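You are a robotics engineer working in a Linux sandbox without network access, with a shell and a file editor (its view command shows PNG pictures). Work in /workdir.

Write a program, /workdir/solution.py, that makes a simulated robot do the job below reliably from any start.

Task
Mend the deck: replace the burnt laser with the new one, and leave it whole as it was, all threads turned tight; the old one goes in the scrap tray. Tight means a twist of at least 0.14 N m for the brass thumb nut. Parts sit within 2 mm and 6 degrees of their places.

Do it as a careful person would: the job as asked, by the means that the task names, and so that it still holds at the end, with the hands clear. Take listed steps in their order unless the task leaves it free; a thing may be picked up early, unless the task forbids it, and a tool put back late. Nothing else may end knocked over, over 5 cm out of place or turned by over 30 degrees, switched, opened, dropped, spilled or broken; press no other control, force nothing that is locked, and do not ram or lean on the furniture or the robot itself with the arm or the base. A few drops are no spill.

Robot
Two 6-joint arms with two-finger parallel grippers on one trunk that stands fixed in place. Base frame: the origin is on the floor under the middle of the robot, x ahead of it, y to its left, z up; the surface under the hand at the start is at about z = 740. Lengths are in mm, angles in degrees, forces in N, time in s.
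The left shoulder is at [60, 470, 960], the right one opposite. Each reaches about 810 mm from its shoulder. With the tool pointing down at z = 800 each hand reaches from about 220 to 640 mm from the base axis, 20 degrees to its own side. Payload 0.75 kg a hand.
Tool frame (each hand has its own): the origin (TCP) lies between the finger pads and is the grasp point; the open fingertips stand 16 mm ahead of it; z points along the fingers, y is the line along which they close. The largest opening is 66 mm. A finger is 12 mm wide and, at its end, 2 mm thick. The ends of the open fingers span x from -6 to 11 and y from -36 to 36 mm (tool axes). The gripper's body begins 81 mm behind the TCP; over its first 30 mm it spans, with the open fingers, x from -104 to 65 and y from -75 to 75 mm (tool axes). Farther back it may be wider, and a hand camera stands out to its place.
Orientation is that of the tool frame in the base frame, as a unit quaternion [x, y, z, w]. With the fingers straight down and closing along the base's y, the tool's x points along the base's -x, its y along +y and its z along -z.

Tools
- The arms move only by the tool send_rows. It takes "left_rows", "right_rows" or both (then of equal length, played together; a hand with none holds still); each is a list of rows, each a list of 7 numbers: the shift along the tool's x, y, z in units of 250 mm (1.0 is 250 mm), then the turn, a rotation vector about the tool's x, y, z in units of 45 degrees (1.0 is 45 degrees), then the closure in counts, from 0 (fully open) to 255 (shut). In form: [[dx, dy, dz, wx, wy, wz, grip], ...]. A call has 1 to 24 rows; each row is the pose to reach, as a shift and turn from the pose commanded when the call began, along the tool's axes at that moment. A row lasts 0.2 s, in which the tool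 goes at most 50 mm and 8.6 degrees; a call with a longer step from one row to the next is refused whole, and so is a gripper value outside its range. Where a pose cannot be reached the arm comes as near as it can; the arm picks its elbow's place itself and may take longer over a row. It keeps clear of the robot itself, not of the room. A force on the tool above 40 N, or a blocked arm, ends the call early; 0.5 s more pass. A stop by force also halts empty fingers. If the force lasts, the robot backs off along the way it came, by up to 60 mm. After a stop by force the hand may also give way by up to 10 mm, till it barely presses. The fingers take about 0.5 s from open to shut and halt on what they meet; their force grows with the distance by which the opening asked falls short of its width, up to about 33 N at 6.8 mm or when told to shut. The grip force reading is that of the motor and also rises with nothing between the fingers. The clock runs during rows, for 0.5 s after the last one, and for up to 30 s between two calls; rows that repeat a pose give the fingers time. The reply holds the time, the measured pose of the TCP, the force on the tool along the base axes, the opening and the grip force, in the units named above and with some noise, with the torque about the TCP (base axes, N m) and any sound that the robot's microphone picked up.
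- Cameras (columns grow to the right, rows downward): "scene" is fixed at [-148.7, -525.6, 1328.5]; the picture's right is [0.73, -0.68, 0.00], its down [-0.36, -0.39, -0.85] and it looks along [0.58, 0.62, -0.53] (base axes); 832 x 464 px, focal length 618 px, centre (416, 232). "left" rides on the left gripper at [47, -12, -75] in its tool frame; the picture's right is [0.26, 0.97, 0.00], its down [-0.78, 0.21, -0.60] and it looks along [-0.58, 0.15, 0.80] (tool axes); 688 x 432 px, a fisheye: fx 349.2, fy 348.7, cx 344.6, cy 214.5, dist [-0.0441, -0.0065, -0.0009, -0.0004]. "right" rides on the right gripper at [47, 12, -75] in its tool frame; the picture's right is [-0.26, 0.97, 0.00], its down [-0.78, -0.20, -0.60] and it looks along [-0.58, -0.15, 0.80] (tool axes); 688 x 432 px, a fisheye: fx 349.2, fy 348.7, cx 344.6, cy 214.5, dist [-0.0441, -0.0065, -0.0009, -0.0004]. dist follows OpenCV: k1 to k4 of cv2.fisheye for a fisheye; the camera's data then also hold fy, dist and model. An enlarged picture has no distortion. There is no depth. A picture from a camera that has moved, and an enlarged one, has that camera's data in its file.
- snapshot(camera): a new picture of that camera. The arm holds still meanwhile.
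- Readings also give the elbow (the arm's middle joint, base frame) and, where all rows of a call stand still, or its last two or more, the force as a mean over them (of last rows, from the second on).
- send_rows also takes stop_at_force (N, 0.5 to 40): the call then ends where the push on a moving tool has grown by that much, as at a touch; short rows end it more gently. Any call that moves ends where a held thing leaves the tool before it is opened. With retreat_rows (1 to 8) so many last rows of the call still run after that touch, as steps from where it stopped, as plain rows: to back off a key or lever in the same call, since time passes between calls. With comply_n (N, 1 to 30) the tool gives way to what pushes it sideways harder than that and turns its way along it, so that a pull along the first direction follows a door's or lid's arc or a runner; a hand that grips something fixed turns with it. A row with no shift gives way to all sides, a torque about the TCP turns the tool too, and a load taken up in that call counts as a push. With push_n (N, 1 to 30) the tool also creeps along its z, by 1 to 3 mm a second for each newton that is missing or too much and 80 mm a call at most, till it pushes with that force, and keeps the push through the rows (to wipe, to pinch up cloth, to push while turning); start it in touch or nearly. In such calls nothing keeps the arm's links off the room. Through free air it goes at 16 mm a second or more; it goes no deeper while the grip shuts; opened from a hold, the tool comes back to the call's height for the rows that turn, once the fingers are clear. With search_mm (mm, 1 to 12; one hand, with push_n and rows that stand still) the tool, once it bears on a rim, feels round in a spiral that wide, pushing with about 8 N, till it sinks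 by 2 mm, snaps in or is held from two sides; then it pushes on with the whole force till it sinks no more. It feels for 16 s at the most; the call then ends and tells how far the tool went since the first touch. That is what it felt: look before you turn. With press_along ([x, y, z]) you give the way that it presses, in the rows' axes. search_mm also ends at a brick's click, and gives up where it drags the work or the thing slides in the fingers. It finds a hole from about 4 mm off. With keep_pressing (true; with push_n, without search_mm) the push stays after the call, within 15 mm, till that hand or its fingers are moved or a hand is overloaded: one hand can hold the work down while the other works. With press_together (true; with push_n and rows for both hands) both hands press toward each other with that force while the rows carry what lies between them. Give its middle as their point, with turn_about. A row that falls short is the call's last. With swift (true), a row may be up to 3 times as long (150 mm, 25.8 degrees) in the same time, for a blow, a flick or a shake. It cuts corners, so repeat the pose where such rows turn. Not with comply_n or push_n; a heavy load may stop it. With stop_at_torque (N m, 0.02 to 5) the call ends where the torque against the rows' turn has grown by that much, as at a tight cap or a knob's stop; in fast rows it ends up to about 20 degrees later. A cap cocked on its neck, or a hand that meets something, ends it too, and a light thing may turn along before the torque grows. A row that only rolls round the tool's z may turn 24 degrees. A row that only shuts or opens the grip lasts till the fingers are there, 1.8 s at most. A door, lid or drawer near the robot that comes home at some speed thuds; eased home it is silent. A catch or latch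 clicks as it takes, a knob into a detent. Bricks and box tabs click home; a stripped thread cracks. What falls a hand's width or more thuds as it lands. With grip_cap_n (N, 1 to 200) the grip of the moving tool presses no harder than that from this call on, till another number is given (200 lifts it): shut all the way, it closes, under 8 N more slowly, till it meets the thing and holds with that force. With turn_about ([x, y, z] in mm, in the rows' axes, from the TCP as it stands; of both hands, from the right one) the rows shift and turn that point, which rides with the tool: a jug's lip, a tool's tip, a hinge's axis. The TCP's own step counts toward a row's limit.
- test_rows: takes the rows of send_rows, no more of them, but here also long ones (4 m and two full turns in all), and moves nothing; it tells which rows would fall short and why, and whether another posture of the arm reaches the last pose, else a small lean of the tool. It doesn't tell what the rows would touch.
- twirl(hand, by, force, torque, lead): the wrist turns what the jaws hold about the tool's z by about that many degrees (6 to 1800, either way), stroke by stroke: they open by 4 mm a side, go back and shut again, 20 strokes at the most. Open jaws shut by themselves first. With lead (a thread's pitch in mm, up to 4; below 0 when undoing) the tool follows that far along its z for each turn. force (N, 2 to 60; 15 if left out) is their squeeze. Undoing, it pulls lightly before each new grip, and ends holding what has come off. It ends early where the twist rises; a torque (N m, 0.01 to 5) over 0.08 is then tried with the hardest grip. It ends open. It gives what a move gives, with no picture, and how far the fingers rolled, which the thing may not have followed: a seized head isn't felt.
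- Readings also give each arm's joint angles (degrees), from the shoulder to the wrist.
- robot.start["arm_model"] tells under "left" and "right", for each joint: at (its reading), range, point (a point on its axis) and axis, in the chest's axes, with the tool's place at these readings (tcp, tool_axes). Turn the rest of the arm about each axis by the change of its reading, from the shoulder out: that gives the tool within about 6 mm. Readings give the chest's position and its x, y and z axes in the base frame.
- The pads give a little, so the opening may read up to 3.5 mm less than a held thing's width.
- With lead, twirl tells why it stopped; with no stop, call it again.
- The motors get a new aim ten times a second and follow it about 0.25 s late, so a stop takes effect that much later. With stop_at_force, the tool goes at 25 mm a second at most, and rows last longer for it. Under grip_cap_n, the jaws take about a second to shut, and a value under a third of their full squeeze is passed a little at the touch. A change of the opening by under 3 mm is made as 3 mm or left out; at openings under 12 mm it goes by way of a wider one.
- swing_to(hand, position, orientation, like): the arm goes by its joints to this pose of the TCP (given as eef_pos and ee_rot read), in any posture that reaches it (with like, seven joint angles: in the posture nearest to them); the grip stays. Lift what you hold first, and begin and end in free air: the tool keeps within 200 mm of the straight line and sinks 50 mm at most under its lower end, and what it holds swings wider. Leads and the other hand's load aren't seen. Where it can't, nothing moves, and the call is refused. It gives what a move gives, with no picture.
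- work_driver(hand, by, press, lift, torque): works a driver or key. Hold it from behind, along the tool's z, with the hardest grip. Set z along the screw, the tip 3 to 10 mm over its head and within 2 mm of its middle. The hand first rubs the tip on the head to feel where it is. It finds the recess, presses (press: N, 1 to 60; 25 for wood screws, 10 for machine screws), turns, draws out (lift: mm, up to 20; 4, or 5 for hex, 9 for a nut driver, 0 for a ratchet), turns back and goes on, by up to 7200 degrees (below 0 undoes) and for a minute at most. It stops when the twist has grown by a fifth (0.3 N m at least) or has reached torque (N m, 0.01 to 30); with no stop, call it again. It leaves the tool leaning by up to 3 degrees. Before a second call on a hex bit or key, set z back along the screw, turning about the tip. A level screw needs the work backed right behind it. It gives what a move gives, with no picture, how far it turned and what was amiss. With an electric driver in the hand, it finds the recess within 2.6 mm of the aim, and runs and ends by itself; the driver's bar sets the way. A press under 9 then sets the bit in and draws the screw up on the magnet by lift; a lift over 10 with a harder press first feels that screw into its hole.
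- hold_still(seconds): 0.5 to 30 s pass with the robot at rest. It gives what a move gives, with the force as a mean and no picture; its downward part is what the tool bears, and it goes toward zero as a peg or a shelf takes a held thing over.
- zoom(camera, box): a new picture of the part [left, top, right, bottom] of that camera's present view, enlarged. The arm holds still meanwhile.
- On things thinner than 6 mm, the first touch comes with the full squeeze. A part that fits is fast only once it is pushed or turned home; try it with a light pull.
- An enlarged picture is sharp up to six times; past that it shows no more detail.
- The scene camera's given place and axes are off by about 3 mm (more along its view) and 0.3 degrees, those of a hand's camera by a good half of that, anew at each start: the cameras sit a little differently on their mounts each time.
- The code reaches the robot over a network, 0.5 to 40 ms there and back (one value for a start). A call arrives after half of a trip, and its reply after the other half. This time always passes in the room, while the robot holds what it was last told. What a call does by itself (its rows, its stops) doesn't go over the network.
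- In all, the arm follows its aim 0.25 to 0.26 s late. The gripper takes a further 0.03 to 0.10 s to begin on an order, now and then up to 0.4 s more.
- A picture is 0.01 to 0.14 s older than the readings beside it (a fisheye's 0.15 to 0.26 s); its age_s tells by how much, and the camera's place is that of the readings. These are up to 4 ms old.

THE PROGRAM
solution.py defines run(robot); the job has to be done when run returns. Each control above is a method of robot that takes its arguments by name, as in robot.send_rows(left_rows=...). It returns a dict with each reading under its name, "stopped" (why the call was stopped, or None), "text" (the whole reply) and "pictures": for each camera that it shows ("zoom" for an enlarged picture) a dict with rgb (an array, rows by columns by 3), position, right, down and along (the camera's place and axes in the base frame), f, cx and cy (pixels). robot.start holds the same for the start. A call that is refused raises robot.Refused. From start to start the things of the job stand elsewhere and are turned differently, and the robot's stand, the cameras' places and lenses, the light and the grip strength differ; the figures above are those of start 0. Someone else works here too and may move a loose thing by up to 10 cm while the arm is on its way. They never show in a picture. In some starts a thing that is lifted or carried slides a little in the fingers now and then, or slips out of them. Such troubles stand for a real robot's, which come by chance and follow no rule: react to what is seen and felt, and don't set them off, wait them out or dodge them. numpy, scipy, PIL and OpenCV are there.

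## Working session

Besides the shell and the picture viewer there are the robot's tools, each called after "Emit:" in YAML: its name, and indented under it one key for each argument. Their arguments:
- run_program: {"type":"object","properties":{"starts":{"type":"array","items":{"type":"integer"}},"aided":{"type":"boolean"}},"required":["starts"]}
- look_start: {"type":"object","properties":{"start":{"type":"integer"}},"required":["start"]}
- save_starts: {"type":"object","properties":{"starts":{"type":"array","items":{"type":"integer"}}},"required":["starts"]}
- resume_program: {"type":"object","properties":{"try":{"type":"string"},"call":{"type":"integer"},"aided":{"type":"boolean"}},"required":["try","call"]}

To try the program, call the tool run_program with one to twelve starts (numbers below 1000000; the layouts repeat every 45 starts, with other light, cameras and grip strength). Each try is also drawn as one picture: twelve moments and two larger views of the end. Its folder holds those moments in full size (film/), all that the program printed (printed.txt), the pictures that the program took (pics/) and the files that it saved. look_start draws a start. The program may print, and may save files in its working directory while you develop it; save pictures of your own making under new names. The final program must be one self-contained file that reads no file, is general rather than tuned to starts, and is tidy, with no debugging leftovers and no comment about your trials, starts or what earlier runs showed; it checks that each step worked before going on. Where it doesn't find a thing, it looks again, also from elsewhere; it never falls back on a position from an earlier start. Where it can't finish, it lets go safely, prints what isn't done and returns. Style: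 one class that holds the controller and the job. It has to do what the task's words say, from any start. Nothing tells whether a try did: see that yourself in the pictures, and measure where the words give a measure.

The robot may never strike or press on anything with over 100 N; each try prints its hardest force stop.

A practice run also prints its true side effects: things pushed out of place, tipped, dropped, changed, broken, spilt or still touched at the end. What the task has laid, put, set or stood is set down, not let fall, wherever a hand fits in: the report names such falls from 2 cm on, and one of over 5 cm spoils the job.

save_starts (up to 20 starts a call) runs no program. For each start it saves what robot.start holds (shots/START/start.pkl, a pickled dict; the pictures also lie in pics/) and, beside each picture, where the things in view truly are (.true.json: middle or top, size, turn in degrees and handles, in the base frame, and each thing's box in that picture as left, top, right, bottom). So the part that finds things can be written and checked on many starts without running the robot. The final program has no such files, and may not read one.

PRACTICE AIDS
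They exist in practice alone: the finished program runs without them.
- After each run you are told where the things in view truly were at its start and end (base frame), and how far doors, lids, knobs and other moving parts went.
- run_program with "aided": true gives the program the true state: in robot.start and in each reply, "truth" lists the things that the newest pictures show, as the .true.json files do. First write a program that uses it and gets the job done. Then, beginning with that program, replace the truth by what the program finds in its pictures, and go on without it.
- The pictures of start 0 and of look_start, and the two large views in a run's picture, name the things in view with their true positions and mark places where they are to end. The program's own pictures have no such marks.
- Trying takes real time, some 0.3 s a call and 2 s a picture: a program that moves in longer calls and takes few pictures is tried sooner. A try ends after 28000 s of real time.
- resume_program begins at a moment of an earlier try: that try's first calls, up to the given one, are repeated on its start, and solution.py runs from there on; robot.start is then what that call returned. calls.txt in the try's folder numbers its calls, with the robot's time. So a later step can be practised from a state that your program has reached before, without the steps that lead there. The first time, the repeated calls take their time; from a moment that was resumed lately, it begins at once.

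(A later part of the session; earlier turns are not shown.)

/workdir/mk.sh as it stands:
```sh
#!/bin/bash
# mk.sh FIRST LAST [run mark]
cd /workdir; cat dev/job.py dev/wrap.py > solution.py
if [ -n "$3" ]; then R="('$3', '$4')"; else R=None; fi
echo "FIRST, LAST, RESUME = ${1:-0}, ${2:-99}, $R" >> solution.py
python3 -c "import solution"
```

```bash
cd /workdir && sed -n 850,1210p dev/job.py
```

```text
        self.let_go(hand, thing)
        self.sight(hand, thing, 8)

    def room(self, ignored=()):
        """For each cell of the mat, how far it is from all that lies there."""
        free = self.bare.copy()
        for hull in self.hulls([thing for thing in self.things if not any(thing is other for other in ignored)], 4):
            cover(free, hull, 0)
        cover(free, apply(self.deck, corners(np.add(DECK_HALF, 5), 0)), 0)
        return cv2.distanceTransform(np.pad(free[1:-1, 1:-1], 1), cv2.DIST_L2, 5) * CELL

    def set_aside(self, hand, taker):
        """Lays the held part on a free spot of the mat from which the taker can pick it up."""
        thing, other = self.held[hand], HANDS[1 - HANDS.index(hand)]
        self.rise(hand)
        self.overview(hand)
        room, here = self.room([thing]), flat(self.place(thing))
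        radius = np.maximum(self.radius(hand, CELLS), self.radius(taker, CELLS))
        cost = .04 * norm(CELLS - here[:3, 3], axis=2) + .2 * np.maximum(radius - 550, 0)
        if taker == hand:
            cost += .12 * np.maximum(620 - self.radius(other, CELLS), 0)
        usable = (radius < REACH - 5) & (CELLS[..., 0] < self.leaflet - 80)
        choices = []
        for angle in range(-150, 181, 30):
            rotation = yaw(angle) @ here[:3, :3]
            gap = cv2.erode(room, footprint(thing, rotation))
            merit = np.where(usable & (gap > 4), np.minimum(gap, 20) - cost - .04 * abs(angle), -np.inf)
            spot = frame(CELLS.reshape(-1, 3)[merit.argmax()], rotation)
            if (merit.max() > -np.inf and self.feasible(hand, spot @ inv(self.hold[hand]))
                    and self.feasible(taker, spot @ self.grasp(thing))):
                choices.append((merit.max(), spot))
        if not choices:
            raise RuntimeError(f"there is no room for the {thing.name}")
        spot = max(choices, key=lambda choice: choice[0])[1]
        self.trace("spot", thing.name, spot[:2, 3], heading(spot), max(choice[0] for choice in choices))
        self.travel(hand, spot @ inv(self.hold[hand]))
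        self.put(hand, spot @ inv(self.hold[hand]))

    def held_square(self, hand):
        thing = self.held[hand]
        error = self.grasp(thing) @ self.hold[hand]
        return norm(error[:3, 3]) < 6 and norm(rotvec(error[:3, :3])[:2 if thing.round else 3]) < 7

    def fetch(self, thing, wanted):
        """Gets a part squarely into the wanted hand, by way of the mat where need be."""
        for _ in range(4):
            hand = self.holder(thing) or self.pick(thing, wanted)
            if hand == wanted and self.held_square(hand):
                return
            self.set_aside(hand, wanted)
        raise RuntimeError(f"the {thing.name} does not sit squarely in the fingers")

    def height(self, thing, pose=None):
        """How far a part is above its seat."""
        return (inv(self.seat(thing)) @ (self.place(thing) if pose is None else pose))[2, 3]

    def insert(self, hand, rest=0.0):
        """Lines the held part up over its seat and lowers it till it lies rest above it."""
        thing = self.held[hand]
        spin = heading(self.grasp(thing) @ self.hold[hand]) if thing.round else 0

        def goal(height):
            return raised(self.seat(thing), height) @ frame(rotation=yaw(spin)) @ inv(self.hold[hand])

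        self.travel(hand, goal(0), CARRY + 5)
        self.see(hand, thing)
        self.see_deck(hand)
        self.glide(hand, goal(thing.entry + 6), 6, ease=True)
        lever = self.radius(hand, self.seat(thing)[:3, 3])
        for attempt in range(5):
            self.see_deck(hand)
            if attempt < 2 and self.see(hand, thing) is None:
                raise RuntimeError(f"the {thing.name} is not to be seen in the fingers")
            # The last few millimetres are left to the shoulder alone, which does not jerk.
            hover = self.forward(hand, self.inverse(hand, goal(thing.entry - 1)) - np.eye(6)[1] * np.degrees(4.5 / lever))
            point = self.hold[hand][:3, 3]
            if norm(self.miss(hand, hover, point)[:2]) < .5:
                break
            self.settle(hand, hover, .45, 1.3, .9, point)
        self.trace("hover", self.miss(hand, hover, point))
        for depth in (1, 3):
            wanted = self.joints(hand) + np.eye(6)[1] * np.degrees((self.height(thing) - thing.entry + depth) / lever)
            self.send(hand, [self.lead(hand, wanted, np.eye(6)[1], .5)] * 2)
        self.trace("arc", self.miss(hand, goal(0), point))
        self.glide(hand, goal(rest - 1.5), 2)
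        self.rest()
        self.trace("down", thing.name, self.miss(hand, goal(rest), point))
        if self.height(thing) > (rest + thing.entry) / 2 + .5:
            raise RuntimeError(f"the {thing.name} did not enter its seat")

    def snap_home(self, hand):
        for force in (19, 24, 29):
            self.rows(hand, np.zeros((7, 6)), None, push_n=force)
            self.trace("push", force, self.height(self.clip), self.state["text"][-60:])
            if "snap" in self.state["text"]:
                return

    def check_seated(self, hand, thing):
        self.see_deck(hand)
        pose = self.see(hand, thing)
        if pose is not None:
            error = inv(self.seat(thing)) @ pose
            if norm(error[:2, 3]) < 1.8 and error[2, 3] < 2.5 and norm(rotvec(error[:3, :3])) < 5:
                return
        thing.pose, thing.seated = pose, False
        raise RuntimeError(f"the {thing.name} does not sit in its place")

    # ---- the nuts

    def centre_on(self, hand, thing, height, along=0.0):
        """Centres the open fingers on a nut that stands height over its seat."""
        angle = heading(inv(self.deck) @ self.tool(hand))
        goal = self.seat(thing) @ frame((0, 0, thing.grip[2] + height), yaw(angle) @ DOWN) @ frame((-along, 0, 0))
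        self.settle(hand, goal, 1, 1.5, 1.5, tries=3)

    def wind_back(self, hand, thing, angle, height, along=0.0):
        """Opens the fingers and rolls the wrist to this angle for a new grip on a nut."""
        self.jaws(hand, 2 * thing.half[0] + 8)
        self.roll(hand, angle)
        self.centre_on(hand, thing, height, along)

    def unscrew(self, thing):
        hand = self.nearest(self.seat(thing))
        self.straddle(hand, thing, raised(self.grasp(thing), .5 + min(-thing.turned / 450, 4.5)))
        facing = self.aimed(hand)[5]
        while True:
            self.clasp(hand, thing, .3 if thing.turned == 0 else None)
            start = self.aimed(hand)[5]
            last = thing.turned + facing - start < -2200
            self.roll(hand, facing if last else -ROLL)
            thing.turned += (self.aimed(hand)[5] - start) * (self.width(hand) > 18)
            if last:
                break
            self.wind_back(hand, thing, ROLL, .5 + min(-thing.turned / 450, 4.5))
        thing.pose, thing.seated = raised(self.seat(thing), 5), False
        self.lift(hand, thing)
        if self.see_deck(hand) > 6:
            self.glide(hand, raised(self.seat(thing), 5) @ inv(self.hold[hand]), 4)
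            self.let_go(hand, thing)
            thing.seated, thing.turned = True, -1500.0
            raise RuntimeError(f"the {thing.name} is still on its thread")

    def screw_down(self, hand, thing):
        """Runs a nut that sits on its stud down until the twist rises."""
        for _ in range(11):
            self.clasp(hand, thing, .3)
            start = self.joints(hand)[5]
            self.roll(hand, ROLL, 23.9 if thing.turned < 1300 else 14.1, stop_at_torque=.08)
            thing.turned += (self.joints(hand)[5] - start) * (self.width(hand) > 18)
            self.trace("stroke", thing.turned, self.width(hand), self.twist(hand), self.tool(hand)[2, 3] - MAT, bool(self.state["stopped"]))
            if self.state["stopped"] and thing.turned > 1500:
                return
            self.wind_back(hand, thing, -ROLL, max(4.8 - thing.turned / 450, 0))
        raise RuntimeError(f"the {thing.name} does not take its thread")

    def twist(self, hand):
        return -self.reading(hand)[:3, 2] @ self.state[hand + "_torque"]

    def inch(self, hand):
        """Turns the wrist a little further and gives the twist against it."""
        self.roll(hand, self.aimed(hand)[5] + 1.5)
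        return self.twist(hand)

    def tighten(self, hand, thing):
        self.jaws(hand, 2 * thing.half[0] + 8)
        self.roll(hand, self.inverse(hand, self.seat(thing) @ self.grasp(thing))[5] - 10)
        self.see_deck(hand)
        self.centre_on(hand, thing, 0, 2)
        friction = np.mean([self.inch(hand) for _ in range(4)])
        self.clasp(hand, thing, .8)
        twists = []
        for _ in range(20):
            twists.append(self.inch(hand) - friction)
            if len(twists) > 2 and np.mean(twists[-4:]) > TWIST:
                break
        self.trace("tighten", friction, np.array(twists), self.width(hand))
        held = self.width(hand) > 18
        self.rows(hand, [], self.aim[hand], 2 * thing.half[0] + 8)
        self.glide(hand, raised(self.tool(hand), 22), 6)
        if not held or np.mean(twists[-4:]) < .85 * TWIST:
            raise RuntimeError(f"the {thing.name} is not tight yet")

    # ---- the job

    def survey(self):
        self.find_deck()
        for hand in HANDS:
            self.travel(hand, frame((230, 200 * SIDE[hand], 0), DOWN), 210)
            self.calibrate(hand)
            pose = self.vantage(hand, self.deck, 170)
            self.travel(hand, pose, 170)
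            self.calibrate(hand)
            self.see_deck(hand)
            self.travel(hand, next(pose for h, pose in self.lookouts() if h == hand), 200)
            self.calibrate(hand)
            view = self.overview(hand)
            for thing in (self.tray, self.new):
                if thing.pose is None:
                    thing.pose = self.scan(view, thing)
                    view = without(view, self.hulls([thing], 3))
        self.leaflet = CELLS[cv2.erode(self.bare, np.ones((5, 5))) > 0][:, 0].max() + 20
        self.trace("leaflet", self.leaflet - self.deck[0, 3])
        for thing in (self.tray, self.new):
            if thing.pose is None:
                self.find(thing)

    def shortfall(self, shift):
        """How far from its shoulder the hardest seat lies once the deck is shifted."""
        seats = np.array([self.seat(thing)[:3, 3] + shift for thing in (*self.nuts, self.bridge, self.burnt)])
        return np.min([self.radius(hand, seats) for hand in HANDS], 0).max()

    def drag(self, shift):
        """Slides the deck on the mat by its bridge."""
        target = frame(shift) @ self.deck
        hand = min(HANDS, key=lambda h: max(self.radius(h, pose[:3, 3]) for pose in (self.deck, target)))
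        grasp = frame((0, 12 * SIDE[hand], 0)) @ self.grasp(self.bridge)
        self.straddle(hand, self.bridge, grasp)
        self.clasp(hand, self.bridge)
        before, held = self.deck, inv(self.tool(hand)) @ self.deck
        try:
            self.glide(hand, target @ inv(held), 4, ease=True)
            self.jaws(hand, 2 * self.bridge.half[0] + 10)
        finally:
            self.relocate(self.tool(hand) @ held)
            self.drawn += (self.deck - before)[:3, 3]
        self.rise(hand)
        before = self.deck
        self.see_deck(hand)
        self.drawn += (self.deck - before)[:3, 3]

    def draw_near(self):
        if self.shortfall(0) < 586:
            return
        free = self.bare.copy()
        cover(free, apply(self.deck, corners(np.add(DECK_HALF, 14), 0)), 1)
        for hull in self.hulls([self.new, self.tray], 2):
            cover(free, hull, 0)
        outline = apply(self.deck, corners(np.add(DECK_HALF, 3), 0))
        for shift in sorted(grid(130, 5).reshape(-1, 3), key=norm):
            if self.shortfall(shift) < 573:
                swept = np.zeros_like(free)
                cover(swept, np.vstack([outline, outline + shift]), 1)
                if (swept > free).sum() < 6:
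                    self.trace("shift", shift)
                    self.drag(shift)
                    break
        if self.shortfall(0) > 590:
            raise RuntimeError("the deck is out of reach")

    def put_back(self):
        for _ in range(2):
            if norm(self.drawn) > 5:
                self.drag(-self.drawn)

    def take_off(self, thing):
        hand = self.nearest(self.seat(thing))
        if thing.seated and thing.round:
            self.unscrew(thing)
        elif thing.seated or thing.pose is None and self.holder(thing) is None:
            self.pick(thing, hand)
        if self.holder(thing) is not None:
            self.set_aside(self.holder(thing), hand)

    def scrap(self):
        thing = self.burnt
        if self.tray.pose is None:
            self.find(self.tray)
        wanted = self.nearest(self.tray.pose)
        if thing.seated and self.radius(wanted, self.seat(thing)[:3, 3]) > 583:
            self.pick(thing, self.nearest(self.seat(thing)))
        self.fetch(thing, wanted)

        def goal():
            spot = frame(raised(flat(self.tray.pose), 4)[:3, 3], yaw(self.inverse(wanted, self.tray.pose)[0] - thing.side))
            pose = self.leaned(wanted, spot @ inv(self.hold[wanted]))[0]
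            if pose is None:
                raise RuntimeError("the scrap tray is out of reach")
            return pose

        self.travel(wanted, goal())
        self.sight(wanted, self.tray, 20)
        self.put(wanted, goal())
        if np.any(np.abs(apply(inv(self.tray.pose), thing.pose[:3, 3])[:2]) > np.subtract(self.tray.half, 15)):
            raise RuntimeError("the burnt laser is not in the scrap tray")

    def install(self, thing):
        hand = self.nearest(self.seat(thing))
        if not thing.seated:
            self.fetch(thing, hand)
            self.insert(hand)
            if thing is self.clip:
                self.snap_home(hand)
            self.let_go(hand, thing)
            thing.seated = True
        self.check_seated(hand, thing)

    def fasten(self, thing):
        hand = self.nearest(self.seat(thing))
        if thing.seated:
            self.straddle(hand, thing, raised(self.grasp(thing), max(4.8 - thing.turned / 450, 0)))
        else:
            self.fetch(thing, hand)
            self.insert(hand, 5)
            self.held[hand], thing.seated, thing.turned = None, True, 0.0
        self.screw_down(hand, thing)
        self.tighten(hand, thing)

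    def recover(self):
        """Frees the hands from the work after a step has gone wrong."""
        for hand in HANDS:
            if hand not in self.parked:
                if self.held[hand] is None and self.grip[hand] > 250:
                    self.jaws(hand, self.width(hand) + 10)
                self.rise(hand)
        if self.lost_deck:
            self.find_deck()

    def attempt(self, step, tries=6):
        for count in range(tries):
            try:
                if count:
                    self.recover()
                step()
                return True
            except (RuntimeError, self.robot.Refused) as trouble:
                print(f"{self.state['time']:.0f} s: {trouble}")
        return False

    def empty_hands(self):
        for hand in HANDS:
            if self.held[hand] is not None:
                self.set_aside(hand, hand)

    def withdraw(self):
        for hand in HANDS:
            self.park(hand)

    def steps(self):
        covers = [*self.nuts, self.bridge, self.clip]
        return [("find the deck and the parts", self.survey), ("draw the deck within reach", self.draw_near),
                *[(f"take off the {thing.name}", partial(self.take_off, thing)) for thing in covers],
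                ("put the burnt laser in the scrap tray", self.scrap),
                *[(f"fit the {thing.name}", partial(self.install, thing)) for thing in (self.new, self.clip, self.bridge)],
                *[(f"fasten the {thing.name}", partial(self.fasten, thing)) for thing in self.nuts],
                ("push the deck back", self.put_back)]

    def work(self):
        steps = self.steps()
        while steps and self.attempt(steps[0][1]):
            steps.pop(0)
        self.attempt(self.empty_hands, 3)
        self.attempt(self.withdraw, 3)
        print("Not done: " + "; ".join(name for name, _ in steps) if steps else "The deck is mended.")


def run(robot):
    Repair(robot).work()
```

```bash
cd /workdir && ./mk.sh && tail -3 solution.py
```

```text
    try: d.work()
    finally: pickle.dump((d.views, d.marks, d.snap()), open('log.pkl', 'wb'))
FIRST, LAST, RESUME = 0, 99, None
```

View /workdir/start0/pics/000_scene.png

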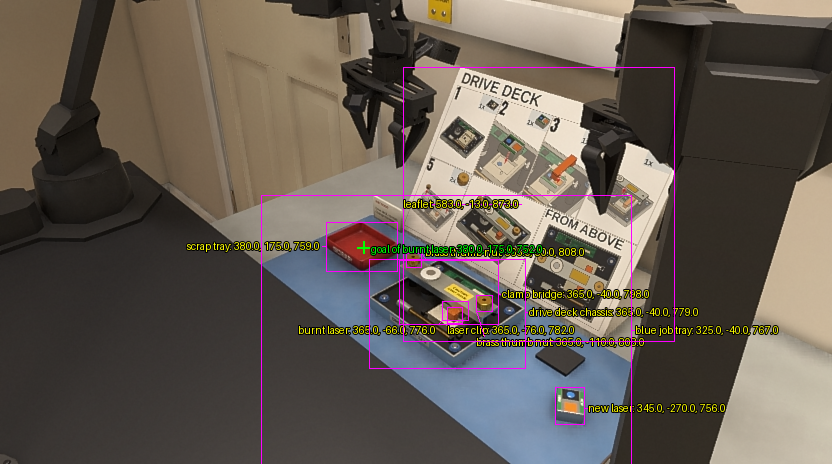

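Emit:
run_program:
  starts: [0,6,41,21]
  aided: true

```text
start 0: the program ran to its end; ended at 714 s after 611 calls; force stops 0; side effects: none; picture: runs/024_start0/film.png
truly, at the start (base frame, mm): new laser middle [345.0, -270.0, 756.0], turned -145.0 degrees; clamp bridge middle [365.0, -40.0, 798.0], turned -90.0 degrees; laser clip middle [365.0, -76.0, 782.0], turned -90.0 degrees; brass thumb nut middle [365.0, 30.0, 808.0], turned -90.0 degrees; brass thumb nut middle [365.0, -110.0, 808.0], turned -90.0 degrees; burnt laser middle [365.0, -66.0, 776.0], turned -90.0 degrees; scrap tray top [380.0, 175.0, 752.0], turned -90.0 degrees; drive deck chassis middle [365.0, -40.0, 779.0], turned -90.0 degrees; scrap tray middle [380.0, 175.0, 759.0], turned -90.0 degrees; blue job tray middle [325.0, -40.0, 767.0], turned -90.0 degrees; leaflet middle [583.0, -13.0, 873.0], turned -89.0 degrees
truly, at the end (base frame, mm): new laser middle [366.0, -67.0, 776.0], turned -90.0 degrees; clamp bridge middle [365.0, -41.0, 798.0], turned -90.0 degrees; laser clip middle [365.0, -77.0, 782.0], turned -90.0 degrees; brass thumb nut middle [324.0, 91.0, 755.0], turned 89.0 degrees; brass thumb nut middle [366.0, -111.0, 808.0], turned 60.0 degrees; burnt laser middle [382.0, 175.0, 760.0], turned 138.0 degrees; scrap tray top [380.0, 175.0, 752.0], turned -90.0 degrees; scrap tray middle [380.0, 175.0, 759.0], turned -90.0 degrees; drive deck chassis middle [365.0, -41.0, 779.0], turned -90.0 degrees; white parts box inner wall middle [272.0, -750.0, 741.0], turned to 0.0 degrees (shut 90.0, open 0.0); blue job tray middle [325.0, -40.0, 767.0], turned -90.0 degrees
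truly, parts that move: white parts box inner wall turns from 90 (shut) to 0 (open) degrees: 0 at the start, 0 to 0 on the way, 0 at the end
223 s: the left nut slipped from the left hand
224 s: stopped (left hand): the held thing left the tool; the commanded pose is now the measured one
235 s: the left nut is not where it was
394 s: the new laser slipped from the right hand
670 s: the left nut is not to be seen in the fingers
676 s: the left nut is not to be seen in the fingers
682 s: the left nut is not to be seen in the fingers
687 s: the left nut is not to be seen in the fingers
693 s: the left nut is not to be seen in the fingers
699 s: the left nut is not to be seen in the fingers
Not done: fasten the left nut; push the deck back

start 6: the program ran to its end; ended at 936 s after 770 calls; force stops 0; side effects: none; picture: runs/024_start6/film.png
truly, at the start (base frame, mm): new laser middle [451.0, -115.0, 756.0], turned 19.0 degrees; clamp bridge middle [465.0, 60.0, 798.0], turned -90.0 degrees; laser clip middle [465.0, 24.0, 782.0], turned -90.0 degrees; brass thumb nut middle [465.0, 130.0, 808.0], turned -90.0 degrees; brass thumb nut middle [465.0, -10.0, 808.0], turned -90.0 degrees; burnt laser middle [465.0, 34.0, 776.0], turned -90.0 degrees; scrap tray top [480.0, 275.0, 752.0], turned -90.0 degrees; blue job tray middle [425.0, 60.0, 767.0], turned -90.0 degrees; drive deck chassis middle [465.0, 60.0, 779.0], turned -90.0 degrees; scrap tray middle [480.0, 275.0, 759.0], turned -90.0 degrees; leaflet middle [680.0, 60.0, 873.0], turned -90.0 degrees
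truly, at the end (base frame, mm): new laser middle [456.0, 22.0, 776.0], turned -92.0 degrees; clamp bridge middle [457.0, 48.0, 798.0], turned -92.0 degrees; laser clip middle [456.0, 12.0, 782.0], turned -92.0 degrees; brass thumb nut middle [460.0, 118.0, 808.0], turned 50.0 degrees; brass thumb nut middle [455.0, -22.0, 808.0], turned -175.0 degrees; burnt laser middle [479.0, 276.0, 760.0], turned 156.0 degrees; scrap tray top [480.0, 275.0, 752.0], turned -90.0 degrees; scrap tray middle [480.0, 275.0, 759.0], turned -90.0 degrees; white parts box inner wall middle [372.0, -650.0, 741.0], turned to 0.0 degrees (shut 90.0, open 0.0); white parts box wall top middle [372.0, -675.0, 741.0], turned to -0.0 degrees (shut 90.0, open 0.0); white parts box front wall middle [372.0, -701.0, 741.0], turned to -0.0 degrees (shut 90.0, open 0.0); white parts box right front ear middle [263.0, -699.0, 741.0], turned to -0.0 degrees (shut 90.0, open 0.0); white parts box left front ear middle [481.0, -699.0, 741.0], turned to -0.0 degrees (shut 90.0, open 0.0); blue job tray middle [425.0, 60.0, 767.0], turned -90.0 degrees; drive deck chassis middle [457.0, 48.0, 779.0], turned -92.0 degrees
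truly, parts that move: white parts box inner wall turns from 90 (shut) to 0 (open) degrees: 0 at the start, 0 to 0 on the way, 0 at the end; white parts box wall top turns from 90 (shut) to 0 (open) degrees: -0 at the start, -0 to -0 on the way, -0 at the end; white parts box front wall turns from 90 (shut) to 0 (open) degrees: -0 at the start, -0 to -0 on the way, -0 at the end; white parts box right front ear turns from 90 (shut) to 0 (open) degrees: -0 at the start, -0 to -0 on the way, -0 at the end; white parts box left front ear turns from 90 (shut) to 0 (open) degrees: -0 at the start, -0 to -0 on the way, -0 at the end
102 s: the fingers missed the right nut
600 s: the right nut is not to be seen in the fingers
614 s: the right nut is not to be seen in the fingers
620 s: the right nut is not to be seen in the fingers
626 s: the right nut is not to be seen in the fingers
The deck is mended.

start 41: the program ran to its end; ended at 805 s after 633 calls; force stops 0; side effects: none; picture: runs/024_start41/film.png
truly, at the start (base frame, mm): new laser middle [438.0, -303.0, 756.0], turned 117.0 degrees; clamp bridge middle [465.0, -140.0, 798.0], turned -90.0 degrees; laser clip middle [465.0, -176.0, 782.0], turned -90.0 degrees; brass thumb nut middle [465.0, -70.0, 808.0], turned -90.0 degrees; brass thumb nut middle [465.0, -210.0, 808.0], turned -90.0 degrees; burnt laser middle [465.0, -166.0, 776.0], turned -90.0 degrees; scrap tray top [426.0, 18.0, 752.0], turned 160.0 degrees; scrap tray middle [426.0, 18.0, 759.0], turned 160.0 degrees; blue job tray middle [425.0, -140.0, 767.0], turned -90.0 degrees; drive deck chassis middle [465.0, -140.0, 779.0], turned -90.0 degrees; leaflet middle [685.0, -160.0, 873.0], turned -90.0 degrees
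truly, at the end (base frame, mm): new laser middle [460.0, -185.0, 776.0], turned -88.0 degrees; clamp bridge middle [458.0, -160.0, 798.0], turned -88.0 degrees; laser clip middle [460.0, -195.0, 782.0], turned -88.0 degrees; brass thumb nut middle [456.0, -89.0, 808.0], turned -3.0 degrees; brass thumb nut middle [461.0, -229.0, 808.0], turned 59.0 degrees; burnt laser middle [426.0, 18.0, 760.0], turned 129.0 degrees; scrap tray top [426.0, 18.0, 752.0], turned 160.0 degrees; drive deck chassis middle [458.0, -159.0, 779.0], turned -88.0 degrees; blue job tray middle [425.0, -140.0, 767.0], turned -90.0 degrees
154 s: the fingers missed the left nut
The deck is mended.

start 21: the program ran to its end; ended at 788 s after 623 calls; force stops 0; side effects: none; picture: runs/024_start21/film.png
truly, at the start (base frame, mm): new laser middle [391.0, -219.0, 762.0], turned -22.0 degrees; clamp bridge middle [365.0, -40.0, 798.0], turned -90.0 degrees; laser clip middle [365.0, -76.0, 782.0], turned -90.0 degrees; brass thumb nut middle [365.0, 30.0, 808.0], turned -90.0 degrees; brass thumb nut middle [365.0, -110.0, 808.0], turned -90.0 degrees; burnt laser middle [365.0, -66.0, 776.0], turned -90.0 degrees; scrap tray top [380.0, 175.0, 752.0], turned -90.0 degrees; drive deck chassis middle [365.0, -40.0, 779.0], turned -90.0 degrees; scrap tray middle [380.0, 175.0, 759.0], turned -90.0 degrees; blue job tray middle [325.0, -40.0, 767.0], turned -90.0 degrees; leaflet middle [580.0, -40.0, 873.0], turned -90.0 degrees
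truly, at the end (base frame, mm): new laser middle [367.0, -65.0, 776.0], turned -90.0 degrees; clamp bridge middle [366.0, -40.0, 798.0], turned -90.0 degrees; laser clip middle [367.0, -75.0, 782.0], turned -90.0 degrees; brass thumb nut middle [366.0, 31.0, 808.0], turned 59.0 degrees; brass thumb nut middle [367.0, -109.0, 808.0], turned 65.0 degrees; burnt laser middle [381.0, 175.0, 760.0], turned 137.0 degrees; scrap tray top [380.0, 175.0, 752.0], turned -90.0 degrees; scrap tray middle [380.0, 175.0, 759.0], turned -90.0 degrees; drive deck chassis middle [367.0, -39.0, 779.0], turned -90.0 degrees; white parts box inner wall middle [272.0, -750.0, 741.0], turned to 0.0 degrees (shut 90.0, open 0.0); blue job tray middle [325.0, -40.0, 767.0], turned -90.0 degrees
truly, parts that move: white parts box inner wall turns from 90 (shut) to 0 (open) degrees: 0 at the start, 0 to 0 on the way, 0 at the end
401 s: the clip is not where it was
The deck is mended.
```

```bash
cd /workdir && cat runs/024_start21/trace.txt | cut -c1-200
```

```text
   0.0 #0 ===== survey
   0.0 #0 find deck 0.55 [351.58 -46.66 748.  ] 0.44
   7.6 #6 calibrate left 0.84 [-1.55  0.04  0.57]
  11.0 #9 deck left 115 0.63 [9.48 1.91 4.92] [-2.48  1.71  5.11]
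  11.0 #9     est [351.82 -42.91] 0.54 true ([365.0, -40.0], 0.0) [-2.12  0.5  -0.02  2.74  0.85  2.69]
  15.8 #13 scan scrap tray 1243 0.69 [370.94 173.71 747.27] 0.52
  15.8 #13 scan new laser 2950 0.52 [ 386.91 -224.89  750.44] 69.93
  25.2 #17 calibrate right 0.83 [-0.39 -0.01 -0.83]
  28.4 #20 deck right 115 0.77 [ 6.48 14.31  2.22] [ 2.67  1.66 -1.69]
  28.4 #20     est [356.54 -40.33] 0.57 true ([365.0, -40.0], 0.0) [ 1.43 -0.52  1.34 -2.92  0.46  0.24]
  32.7 #23 leaflet 122.46
  32.7 #23 ===== draw_near
  32.7 #23 ===== take_off right nut
  35.7 #26 deck right 8 0.74 [-1.35 -0.45 -0.21] [ 0.14 -0.18  0.1 ]
  35.7 #26     est [357.   -38.95] 0.25 true ([365.0, -40.0], 0.0) [ 1.42  0.02  0.32 -2.86  1.17  0.62]
  37.6 #29 deck right 8 0.75 [-0.52  0.01  0.25] [-0.03 -0.03  0.07]
  37.6 #29     est [357.02 -38.61] 0.16 true ([365.0, -40.0], 0.0) [ 1.39  0.12  0.19 -2.81  1.19  0.73]
  40.0 #31 settle 1 [-0.56 -0.17 -0.58 -0.32  0.09  0.18]
  41.1 #32 clasp right nut 21.1
  47.6 #35 settle 0 [ 0.09  0.08  0.8  -0.22 -0.14  0.  ]
  48.7 #36 clasp right nut 20.7
  57.1 #39 settle 0 [-0.03  0.45  1.35 -0.28 -0.04  0.  ]
  58.2 #40 clasp right nut 20.7
  67.9 #45 settle 2 [-0.19  0.42 -1.   -0.4   0.16  0.27]
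  69.1 #46 clasp right nut 20.3
  77.2 #49 settle 0 [ 0.14  0.49  0.07 -0.56  0.19  0.  ]
  78.3 #50 clasp right nut 20.7
  86.6 #53 settle 0 [ 0.3   0.81  0.9  -0.46  0.25 -0.  ]
  87.7 #54 clasp right nut 20.7
  96.5 #58 settle 1 [ 0.04  0.67 -0.95 -0.59  0.46  0.42]
  97.7 #59 clasp right nut 21.1
 105.8 #62 settle 0 [-0.66  0.39 -1.43 -0.87  0.67 -0.  ]
 107.0 #63 clasp right nut 20.7
 111.8 #67 see right nut 0.51 [ 0.21 -0.86  0.19] [ 0.07 -0.03  0.  ]
 111.8 #68 deck right 8 0.76 [ 0.77 -0.47  0.04] [-0.03  0.1   0.13]
 111.8 #68     est [357.3  -38.82] 0.3 true ([365.0, -40.0], 0.0) [ 1.49  0.04  0.35 -2.88  1.02  0.86]
 111.8 #69 spot right nut [ 348. -161.] 0.48 17.93
 115.9 #72 put right nut [-0.53  1.09 -0.01 -0.04  0.28  0.41]
 119.4 #76 see right nut 0.67 [0.73 0.83 0.26] [-0.03 -0.01  0.  ]
 119.4 #76 ===== take_off left nut
 129.8 #81 deck left 8 0.67 [-4.72 -5.49 -1.53] [0.11 0.35 0.32]
 129.8 #81     est [357.46 -38.27] 0.2 true ([365.0, -40.0], 0.0) [-1.4  -0.33  1.24  2.99  0.14  3.75]
 131.7 #84 deck left 8 0.67 [0.05 0.03 0.32] [-0.11  0.14  0.  ]
 131.7 #84     est [357.7  -38.07] 0.15 true ([365.0, -40.0], 0.0) [-1.46 -0.3   1.23  3.17  0.13  3.68]
 136.3 #89 settle 3 [ 0.85 -1.41  2.63 -0.38 -0.22 -0.18]
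 137.4 #90 clasp left nut 21.1
 145.3 #94 settle 1 [ 0.93 -0.35 -0.28 -0.13 -0.13  0.1 ]
 146.4 #95 clasp left nut 20.7
 154.6 #98 settle 0 [ 0.84  0.01 -0.9   0.17 -0.01 -0.  ]
 155.7 #99 clasp left nut 20.3
 164.6 #103 settle 1 [ 0.52  0.78 -0.45  0.41  0.26  0.37]
 165.7 #104 clasp left nut 20.3
 176.2 #110 settle 2 [ 1.08 -0.29 -0.83  0.12  0.14 -0.23]
 177.3 #111 clasp left nut 20.7
 187.9 #117 settle 2 [ 0.46  0.16 -1.16  0.76  0.76 -0.44]
 189.0 #118 clasp left nut 20.7
 198.0 #122 settle 1 [0.87 0.22 1.06 0.6  0.67 0.16]
 199.2 #123 clasp left nut 21.1
 208.3 #127 settle 1 [ 0.83  0.37 -1.38  0.8   0.85 -0.  ]
 209.5 #128 clasp left nut 20.7
 213.7 #132 see left nut 0.56 [-0.83  0.57  0.71] [-0.04 -0.02 -0.  ]
 213.7 #133 deck left 8 0.66 [ 0.01  0.58 -0.12] [0.02 0.07 0.04]
 213.7 #133     est [358.   -37.89] 0.1 true ([365.0, -40.0], 0.0) [-1.47 -0.25  1.12  3.22  0.14  3.74]
 215.7 #136 spot left nut [285. 109.] 0.29 15.93
 219.7 #139 put left nut [ 0.25  0.65 -0.72  0.12 -0.01 -0.07]
 223.2 #143 see left nut 0.65 [ 0.77 -0.51 -0.26] [0.07 0.01 0.  ]
 223.2 #143 ===== take_off bridge
 233.8 #148 deck right 8 0.76 [-1.57 -0.59 -0.12] [-0.06 -0.28  0.18]
 233.8 #148     est [356.45 -38.52] 0.17 true ([365.0, -40.0], 0.0) [ 1.34  0.15  0.13 -2.6   1.25  0.72]
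 235.8 #151 deck right 8 0.77 [ 0.02  0.1  -0.21] [ 0.03 -0.08  0.09]
 235.8 #151     est [355.82 -38.69] 0.23 true ([365.0, -40.0], 0.0) [ 1.35  0.07  0.22 -2.55  1.3   0.74]
 239.8 #155 settle 3 [ 0.04  0.14  0.33 -0.55  0.54 -0.02]
 240.9 #156 clasp bridge 33.1
 243.5 #159 see bridge 0.66 [-0.26 -0.38  0.48] [ 0.06 -0.62  0.02]
 245.5 #162 spot bridge [ 240. -158.] 0.21 13.57
 250.2 #165 put bridge [-0.19  0.33  0.49 -0.21  0.11 -0.19]
 253.7 #169 see bridge 0.79 [-0.01 -0.11  0.98] [-0.21 -0.72 -0.09]
 253.7 #169 ===== take_off clip
 257.6 #173 deck right 8 0.75 [ 0.55 -0.25  0.37] [-0.07 -0.01 -0.07]
 257.6 #173     est [355.66 -38.6 ] 0.21 true ([365.0, -40.0], 0.0) [ 1.41  0.03  0.38 -2.49  1.13  0.73]
 259.9 #176 deck right 8 0.7 [-0.29  0.03 -0.41] [-0.05  0.04  0.08]
 259.9 #176     est [355.47 -38.5 ] 0.22 true ([365.0, -40.0], 0.0) [ 1.4  -0.04  0.43 -2.49  1.08  0.8 ]
 263.0 #179 settle 2 [-0.69  0.23 -1.06 -0.22  0.35 -0.08]
   #180 send_rows ['heard: pop']
 264.6 #180 clasp clip 57.3
 267.0 #183 see clip 0.67 [0.6  0.   0.76] [-0.15 -0.31  0.02]
 269.2 #186 spot clip [ 309. -194.] -59.68 12.57
 274.2 #189 put clip [ 0.28  1.39 -0.08 -0.02 -0.11 -0.08]
 277.5 #193 see clip 0.87 [0.02 0.38 0.38] [-0.48 -0.19 -0.05]
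 277.5 #193 ===== scrap
 282.3 #197 deck right 8 0.74 [ 0.74  0.17 -0.12] [-0.09 -0.07  0.14]
 282.3 #197     est [355.55 -38.19] 0.27 true ([366.0, -40.0], 0.0) [ 1.42 -0.13  0.59 -2.37  0.99  0.85]
 284.8 #200 deck right 8 0.69 [-0.05 -0.17  0.07] [ 0.14 -0.01 -0.07]
 284.8 #200     est [355.5  -38.33] 0.3 true ([366.0, -40.0], 0.0) [ 1.45 -0.02  0.38 -2.46  1.21  0.83]
 288.6 #204 settle 3 [-0.18  0.31 -0.18 -0.47 -0.01  0.11]
 290.2 #205 clasp burnt laser 30.8
 292.6 #208 see burnt laser 0.82 [0.12 0.46 0.03] [0.75 0.17 0.15]
 294.8 #211 spot burnt laser [234. -26.] 60.35 11.74
 300.5 #214 put burnt laser [-0.82  0.36  0.32 -0.3   0.19 -0.14]
 303.9 #218 see burnt laser 0.83 [0.41 0.15 0.5 ] [0.9  0.39 0.02]
 322.1 #225 see burnt laser 0.79 [ 4.52 -1.67 -1.2 ] [-0.67 -0.63  0.01]
 325.1 #228 see burnt laser 0.79 [-0.75  0.99  1.17] [-0.1   0.27 -0.29]
 328.1 #231 settle 2 [ 0.55 -0.78  0.07 -0.   -0.13  0.09]
 329.3 #232 clasp burnt laser 30.8
 331.6 #235 see burnt laser 0.78 [ 0.43  0.08 -0.41] [0.   0.26 0.07]
 342.9 #240 see scrap tray 0.87 [ 1.73  4.27 -0.95] [ 0.   -0.   -0.79]
 345.9 #242 put burnt laser [ 0.38 -0.08  0.39 -0.02  0.08  0.35]
 349.9 #246 see burnt laser 0.77 [-0.09  0.89 -0.24] [ 1.05 -0.03 -0.07]
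 349.9 #246 ===== install new laser
 362.9 #252 see new laser 0.78 [6.34 8.18 3.34] [ 0.82 -1.66 -2.14]
 365.6 #255 see new laser 0.78 [-0.74 -0.76  0.49] [-0.16  0.43  0.12]
 370.1 #260 settle 3 [-0.04 -1.31 -1.01 -0.24  0.62 -0.11]
 371.2 #261 clasp new laser 30.8
 373.6 #264 see new laser 0.78 [0.58 0.36 0.11] [-0.05 -0.23  0.04]
 379.0 #268 see new laser 0.78 [-0.02 -0.07 -0.04] [0.03 0.06 0.03]
 379.0 #269 deck right 8 0.73 [-0.17  0.56 -0.01] [-0.06 -0.06 -0.  ]
 379.0 #269     est [355.42 -38.08] 0.29 true ([366.0, -40.0], 0.0) [ 1.38 -0.07  0.48 -2.38  1.15  0.72]
 382.8 #272 deck right 8 0.73 [ 0.25 -0.24  0.39] [0.01 0.02 0.  ]
 382.8 #272     est [355.42 -38.05] 0.31 true ([366.0, -40.0], 0.0) [ 1.43 -0.02  0.47 -2.41  1.11  0.78]
 382.8 #273 see new laser 0.78 [ 0.01  0.01 -0.02] [ 0.02 -0.02 -0.01]
 384.4 #275 settle 2 [-0.05  0.35 -1.02 -0.2   0.26 -0.11]
 385.5 #277 deck right 8 0.73 [ 0.03 -0.19 -0.26] [-0.02 -0.01 -0.03]
 385.5 #277     est [355.36 -38.08] 0.29 true ([366.0, -40.0], 0.0) [ 1.44 -0.04  0.44 -2.38  1.15  0.76]
 385.5 #278 see new laser 0.78 [-0.   -0.02  0.02] [-0.04  0.01 -0.  ]
 385.5 #278 hover [ 0.16  0.29 -1.5  -0.18  0.24 -0.14]
 387.6 #280 arc [ 0.36  0.85 -4.63 -0.03  0.13 -0.16]
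 389.9 #282 down new laser [-0.08 -0.18  0.46 -0.04  0.13 -0.18]
 393.4 #286 deck right 8 0.71 [0.07 0.04 0.31] [-0.   -0.01 -0.05]
 393.4 #286     est [355.35 -38.07] 0.27 true ([366.0, -40.0], 0.0) [ 1.44 -0.02  0.47 -2.37  1.1   0.72]
 393.4 #287 see new laser 0.79 [-0.    0.48 -0.3 ] [0.82 0.29 0.18]
 393.4 #287 ===== install clip
 398.1 #291 see clip 0.86 [-0.29 -0.36 -0.53] [-0.2  -0.36 -0.25]
 401.1 #294 see clip 0.01 [-5.89  8.44  0.3 ] [-0.   -0.03 -3.64]
 401.1 #294 !!!!! recover
 406.4 #299 scan clip 2776 0.83 [ 296.01 -281.05  747.73] -70.83
 410.0 #302 see clip 0.86 [0.61 0.49 0.53] [-0.2  -0.25  0.37]
 412.8 #305 see clip 0.86 [ 0.13 -0.47 -0.26] [-0.01  0.22  0.03]
 415.2 #307 settle 1 [-0.03 -0.39 -0.25 -0.28  0.31  0.02]
 416.3 #308 clasp clip 57.3
 418.6 #311 see clip 0.8 [-0.48 -0.21  1.68] [ 0.05 -0.35  0.16]
 425.0 #315 see clip 0.77 [ 0.1   0.18 -0.2 ] [ 0.23 -0.21  0.  ]
 425.0 #316 deck right 8 0.74 [-0.31  0.01 -0.22] [0.04 0.06 0.17]
 425.0 #316     est [355.37 -38.15] 0.32 true ([366.0, -40.0], 0.0) [ 1.45 -0.03  0.44 -2.45  1.13  0.88]
 428.7 #319 deck right 8 0.69 [ 0.31 -0.21 -0.  ] [-0.01  0.03 -0.01]
 428.7 #319     est [355.53 -38.26] 0.38 true ([366.0, -40.0], 0.0) [ 1.48 -0.05  0.47 -2.46  1.09  0.85]
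 428.7 #320 see clip 0.76 [-0.02 -0.2   0.05] [-0.48 -0.46 -0.25]
 434.7 #328 settle 7 [ 0.56  0.56 -0.13 -0.83  0.81 -0.14]
 435.7 #330 deck right 8 0.69 [-0.24  0.24  0.3 ] [ 0.08  0.   -0.03]
 435.7 #330     est [355.53 -38.36] 0.4 true ([366.0, -40.0], 0.0) [ 1.45  0.01  0.41 -2.52  1.16  0.81]
 435.7 #331 see clip 0.67 [-0.03  0.06  0.08] [ 0.32 -0.08  0.05]
 441.7 #339 settle 7 [-0.48 -0.77 -2.48 -0.72  0.43  0.05]
 442.7 #341 deck right 8 0.69 [ 0.02 -0.01 -0.25] [-0.09  0.01 -0.01]
 442.7 #341     est [355.58 -38.26] 0.4 true ([366.0, -40.0], 0.0) [ 1.43 -0.05  0.49 -2.47  1.06  0.75]
 443.6 #342 settle 1 [-0.    0.26  0.2  -0.65  0.28  0.03]
 444.6 #344 deck right 8 0.69 [ 0.08 -0.   -0.11] [ 0.03 -0.03  0.02]
 444.6 #344     est [355.56 -38.27] 0.4 true ([366.0, -40.0], 0.0) [ 1.44 -0.05  0.45 -2.47  1.14  0.78]
 450.5 #352 settle 7 [ 0.61  2.36  1.47 -0.03 -0.14 -0.11]
 451.5 #354 deck right 8 0.69 [-0.09 -0.09 -0.05] [-0.03  0.04 -0.07]
 451.5 #354     est [355.61 -38.23] 0.39 true ([366.0, -40.0], 0.0) [ 1.44 -0.05  0.46 -2.48  1.09  0.73]
 457.6 #362 settle 7 [-0.65 -0.62 -0.42 -0.31  0.16 -0.08]
 457.6 #362 hover [-0.65 -0.62 -0.42 -0.31  0.16 -0.08]
 459.5 #364 arc [-0.24 -0.22 -4.73 -0.24  0.15 -0.1 ]
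 461.8 #366 down clip [-0.38  0.   -1.05 -0.16  0.06 -0.04]
   #367 send_rows ['heard: snap']
 463.8 #367 push 19 -0.24 5], [0.0, 1.0, 0.0002], [-0.0005, -0.0002, 1.0]]
heard: snap
 468.0 #372 deck right 8 0.7 [0.53 0.35 0.54] [ 0.02 -0.05  0.08]
 468.0 #372     est [355.78 -38.11] 0.41 true ([366.0, -39.0], 0.0) [ 1.45 -0.04  0.55 -2.45  1.03  0.78]
 468.0 #373 see clip 0.75 [-0.04 -0.06 -0.43] [-0.28 -0.18 -0.04]
 468.0 #373 ===== install bridge
 471.8 #377 see bridge 0.77 [-1.19 -0.09 -1.12] [ 0.44 -0.2   0.13]
 474.7 #380 see bridge 0.79 [-0.15 -0.32  0.44] [-0.39  0.26 -0.14]
 478.0 #383 settle 2 [-0.08  0.01  0.48 -0.26  0.28  0.08]
 479.6 #384 clasp bridge 33.1
 482.2 #387 see bridge 0.76 [-0.19 -0.2   0.18] [-0.15  0.37  0.2 ]
 486.6 #391 see bridge 0.66 [ 0.06  0.   -0.1 ] [ 0.08 -0.05  0.06]
 486.6 #392 deck right 8 0.76 [-0.69  0.08 -0.59] [0.06 0.02 0.05]
 486.6 #392     est [355.53 -38.3 ] 0.46 true ([366.0, -39.0], 0.0) [ 1.42 -0.03  0.42 -2.5   1.19  0.77]
 489.7 #395 deck right 8 0.78 [0.23 0.27 0.2 ] [ 0.05  0.08 -0.01]
 489.7 #395     est [355.67 -38.25] 0.48 true ([366.0, -39.0], 0.0) [ 1.46 -0.07  0.53 -2.6   1.11  0.83]
 489.7 #396 see bridge 0.68 [-0.02  0.02 -0.03] [ 0.1   0.13 -0.  ]
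 495.8 #404 settle 7 [ 0.83  0.79  1.   -0.06  0.11 -0.01]
 496.9 #406 deck right 8 0.78 [-0.23 -0.27  0.3 ] [-0.04 -0.03 -0.06]
 496.9 #406     est [355.63 -38.28] 0.47 true ([366.0, -39.0], 0.0) [ 1.43 -0.    0.46 -2.55  1.09  0.72]
 496.9 #407 see bridge 0.65 [-0.02  0.03 -0.01] [0.13 0.1  0.  ]
 496.9 #407 hover [ 0.29 -0.39 -0.09 -0.22 -0.02 -0.07]
 498.9 #409 arc [ 0.43  0.47 -7.25  0.1  -0.14 -0.08]
 501.5 #411 down bridge [ 0.45  0.62  0.41  0.26 -0.31 -0.03]
 504.9 #415 deck right 8 0.78 [ 0.33  0.03 -0.16] [ 0.06 -0.09 -0.02]
 504.9 #415     est [355.5  -38.46] 0.46 true ([366.0, -39.0], 0.0) [ 1.44 -0.    0.43 -2.51  1.22  0.71]
 504.9 #416 see bridge 0.72 [-0.5  -0.44 -0.07] [ 0.2  -0.32  0.03]
 504.9 #416 ===== fasten right nut
 508.4 #420 see right nut 0.71 [-1.2  -0.41 -0.38] [-0.02  0.    0.  ]
 511.3 #423 see right nut 0.69 [-0.09 -0.11 -0.04] [-0.04  0.01 -0.  ]
 515.8 #428 settle 3 [-0.1   0.07 -0.27 -0.44  0.46  0.02]
 516.9 #429 clasp right nut 21.1
 519.5 #432 see right nut 0.61 [0.17 0.05 0.83] [ 0.   -0.08 -0.  ]
 523.0 #436 see right nut 0.48 [ 0.05  0.13 -0.43] [-0.03 -0.03 -0.  ]
 523.0 #437 deck right 8 0.76 [ 0.7   0.03 -0.27] [-0.04  0.02 -0.04]
 523.0 #437     est [355.74 -38.54] 0.51 true ([366.0, -39.0], 0.0) [ 1.46 -0.12  0.58 -2.49  1.14  0.62]
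 525.8 #440 deck right 8 0.76 [-0.09 -0.18  0.14] [ 0.    0.15 -0.01]
 525.8 #440     est [356.04 -38.7 ] 0.6 true ([366.0, -39.0], 0.0) [ 1.48 -0.12  0.63 -2.63  1.01  0.62]
 525.8 #441 see right nut 0.5 [-0.01 -0.05  0.15] [-0.   -0.04 -0.  ]
 527.5 #443 settle 2 [-0.08 -0.    0.4  -0.09  0.2   0.06]
 528.5 #445 deck right 8 0.75 [-0.05  0.19 -0.12] [0.04 0.07 0.06]
 528.5 #445     est [356.35 -38.78] 0.69 true ([366.0, -39.0], 0.0) [ 1.47 -0.14  0.63 -2.72  1.02  0.62]
 528.5 #446 see right nut 0.52 [ 0.02 -0.04  0.07] [-0.03 -0.04 -0.  ]
 528.5 #446 hover [-0.1   0.28  0.07 -0.02  0.31  0.12]
 530.7 #448 arc [ 0.61  0.93 -7.6  -0.12  0.33  0.1 ]
 532.9 #450 down right nut [ 0.92  0.43  0.02 -0.19 -0.09  0.17]
 533.8 #451 clasp right nut 20.7
 536.9 #452 stroke 208.05 20.7 -0.03 77.07 False
 543.8 #457 settle 2 [-0.01 -0.68  0.61 -0.94  0.53 -0.05]
 545.0 #458 clasp right nut 20.7
 550.5 #459 stroke 542.56 20.7 0.03 73.77 False
 555.8 #462 settle 1 [ 0.56  0.43  1.31 -0.49  0.3  -0.21]
 557.0 #463 clasp right nut 20.7
 563.3 #464 stroke 877.79 20.7 0.04 73.78 False
 568.5 #467 settle 1 [ 0.06  0.17  0.58 -0.68  0.48 -0.25]
 569.6 #468 clasp right nut 20.3
 575.5 #469 stroke 1212.62 20.3 0.0 73.58 False
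 580.9 #472 settle 1 [ 0.7   0.64  1.11 -0.46  0.2  -0.21]
 582.0 #473 clasp right nut 20.7
 586.7 #474 stroke 1547.0 20.3 -0.0 72.3 False
 592.9 #478 settle 2 [ 0.33 -0.11 -0.99 -0.71  0.22 -0.25]
 594.0 #479 clasp right nut 20.7
 602.5 #480 stroke 1882.7 20.3 0.03 73.48 False
 607.9 #483 settle 1 [ 0.7   0.64  0.32 -0.46  0.21 -0.11]
 609.0 #484 clasp right nut 20.7
   #485 send_rows ['stopped in row 23 (right hand): the torque grew by the amount asked; the commanded pose is now the measured one']
 617.7 #485 stroke 2179.75 20.3 -0.04 70.42 True
 622.7 #490 deck right 8 0.77 [ 0.   -0.69 -0.03] [-0.12 -0.11 -0.17]
 622.7 #490     est [356.35 -38.77] 0.6 true ([366.0, -40.0], 0.0) [ 1.42 -0.05  0.49 -2.52  1.04  0.39]
 624.4 #492 settle 2 [-0.04  0.16  0.66 -0.9   0.35 -0.01]
 628.7 #497 clasp right nut 20.7
 638.3 #510 tighten 0.05 [0.06 0.07 0.1  0.08 0.1  0.13 0.13 0.22 0.08 0.19 0.15 0.29 0.33] 20.7
 640.6 #512 ===== fasten left nut
 650.6 #518 see left nut 0.67 [ 1.1   0.2  -1.06] [ 0.04 -0.01  0.  ]
 653.5 #521 see left nut 0.67 [-1.57  0.07  0.66] [ 0.06 -0.01  0.  ]
 655.8 #523 settle 1 [-0.45 -0.17 -0.78 -0.04  0.18 -0.03]
 656.9 #524 clasp left nut 20.7
 659.5 #527 see left nut 0.63 [-0.13 -0.34  0.69] [ 0.01 -0.06  0.  ]
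 663.2 #531 see left nut 0.54 [ 0.03 -0.06 -0.14] [ 0.   -0.04  0.  ]
 663.2 #532 deck left 8 0.65 [ 2.58  0.71 -0.04] [ 0.1   0.04 -0.49]
 663.2 #532     est [357.13 -39.17] 0.39 true ([366.0, -40.0], 0.0) [-1.72 -0.41  1.43  3.19 -0.13  3.22]
 666.0 #535 deck left 8 0.66 [-0.19 -0.17 -0.02] [-0.02 -0.01 -0.04]
 666.0 #535     est [357.26 -39.27] 0.36 true ([366.0, -40.0], 0.0) [-1.69 -0.37  1.35  3.2  -0.06  3.24]
 666.0 #536 see left nut 0.55 [0.   0.01 0.01] [ 0.01 -0.03  0.  ]
 672.1 #544 settle 7 [ 0.12  0.06  0.06 -0.37  0.09 -0.09]
 673.1 #546 deck left 8 0.66 [ 0.02 -0.37  0.07] [-0.08  0.02 -0.03]
 673.1 #546     est [357.35 -39.31] 0.33 true ([366.0, -40.0], 0.0) [-1.7  -0.37  1.34  3.26 -0.    3.22]
 673.1 #547 see left nut 0.56 [ 0.01  0.   -0.  ] [ 0.02 -0.03  0.  ]
 673.1 #547 hover [ 0.23 -0.01 -0.23 -0.38  0.05  0.04]
 675.2 #549 arc [ 0.94 -0.38 -4.83 -0.7  -0.1   0.07]
 677.0 #551 down left nut [ 0.83 -0.33  0.04 -0.21 -0.1   0.09]
 677.9 #552 clasp left nut 20.7
 680.0 #553 stroke 136.73 20.7 -0.01 76.76 False
 685.4 #556 settle 1 [ 0.09  0.01  0.62  0.13  0.14 -0.3 ]
 686.5 #557 clasp left nut 21.1
 690.0 #558 stroke 471.8 20.7 0.02 74.3 False
 695.4 #561 settle 1 [ 0.19  0.84  0.77  0.2   0.23 -0.25]
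 696.5 #562 clasp left nut 20.7
 700.0 #563 stroke 806.71 20.3 -0.01 75.0 False
 705.4 #566 settle 1 [ 0.37 -0.11  0.2   0.04  0.2  -0.27]
 706.5 #567 clasp left nut 20.3
 710.0 #568 stroke 1141.46 20.3 -0.02 75.32 False
 716.8 #573 settle 2 [ 1.04 -1.46  1.3  -0.15  0.33 -0.06]
 718.0 #574 clasp left nut 20.7
 722.3 #575 stroke 1476.5 20.7 0.03 71.22 False
 729.2 #580 settle 2 [ 0.4  -0.28 -1.24  0.05  0.6  -0.  ]
 730.3 #581 clasp left nut 20.7
 738.9 #582 stroke 1811.27 20.7 -0.03 73.1 False
 744.0 #585 settle 1 [ 0.54 -0.5   1.1  -0.    0.52 -0.55]
 745.1 #586 clasp left nut 20.7
 751.3 #587 stroke 2146.4 20.7 -0.03 71.0 False
 758.1 #592 settle 2 [ 0.81  0.21  0.43 -0.03  0.67  0.  ]
 759.2 #593 clasp left nut 21.1
   #594 send_rows ['stopped in row 4 (left hand): the torque grew by the amount asked; the commanded pose is now the measured one']
 760.9 #594 stroke 2184.37 21.1 -0.25 71.03 True
 765.7 #599 deck left 8 0.68 [-0.15  0.82  0.23] [ 0.04  0.07 -0.16]
 765.7 #599     est [357.57 -39.18] 0.23 true ([366.0, -39.0], 0.0) [-1.73 -0.26  1.19  3.3  -0.04  3.11]
 768.2 #602 settle 2 [0.15 0.22 0.33 0.75 0.47 0.17]
 772.2 #607 clasp left nut 20.7
 781.0 #619 tighten 0.02 [0.02 0.15 0.19 0.17 0.24 0.21 0.2  0.1  0.23 0.19 0.21 0.25] 20.3
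 783.2 #621 ===== put_back
 783.2 #621 ===== empty_hands
 783.2 #621 ===== withdraw
```

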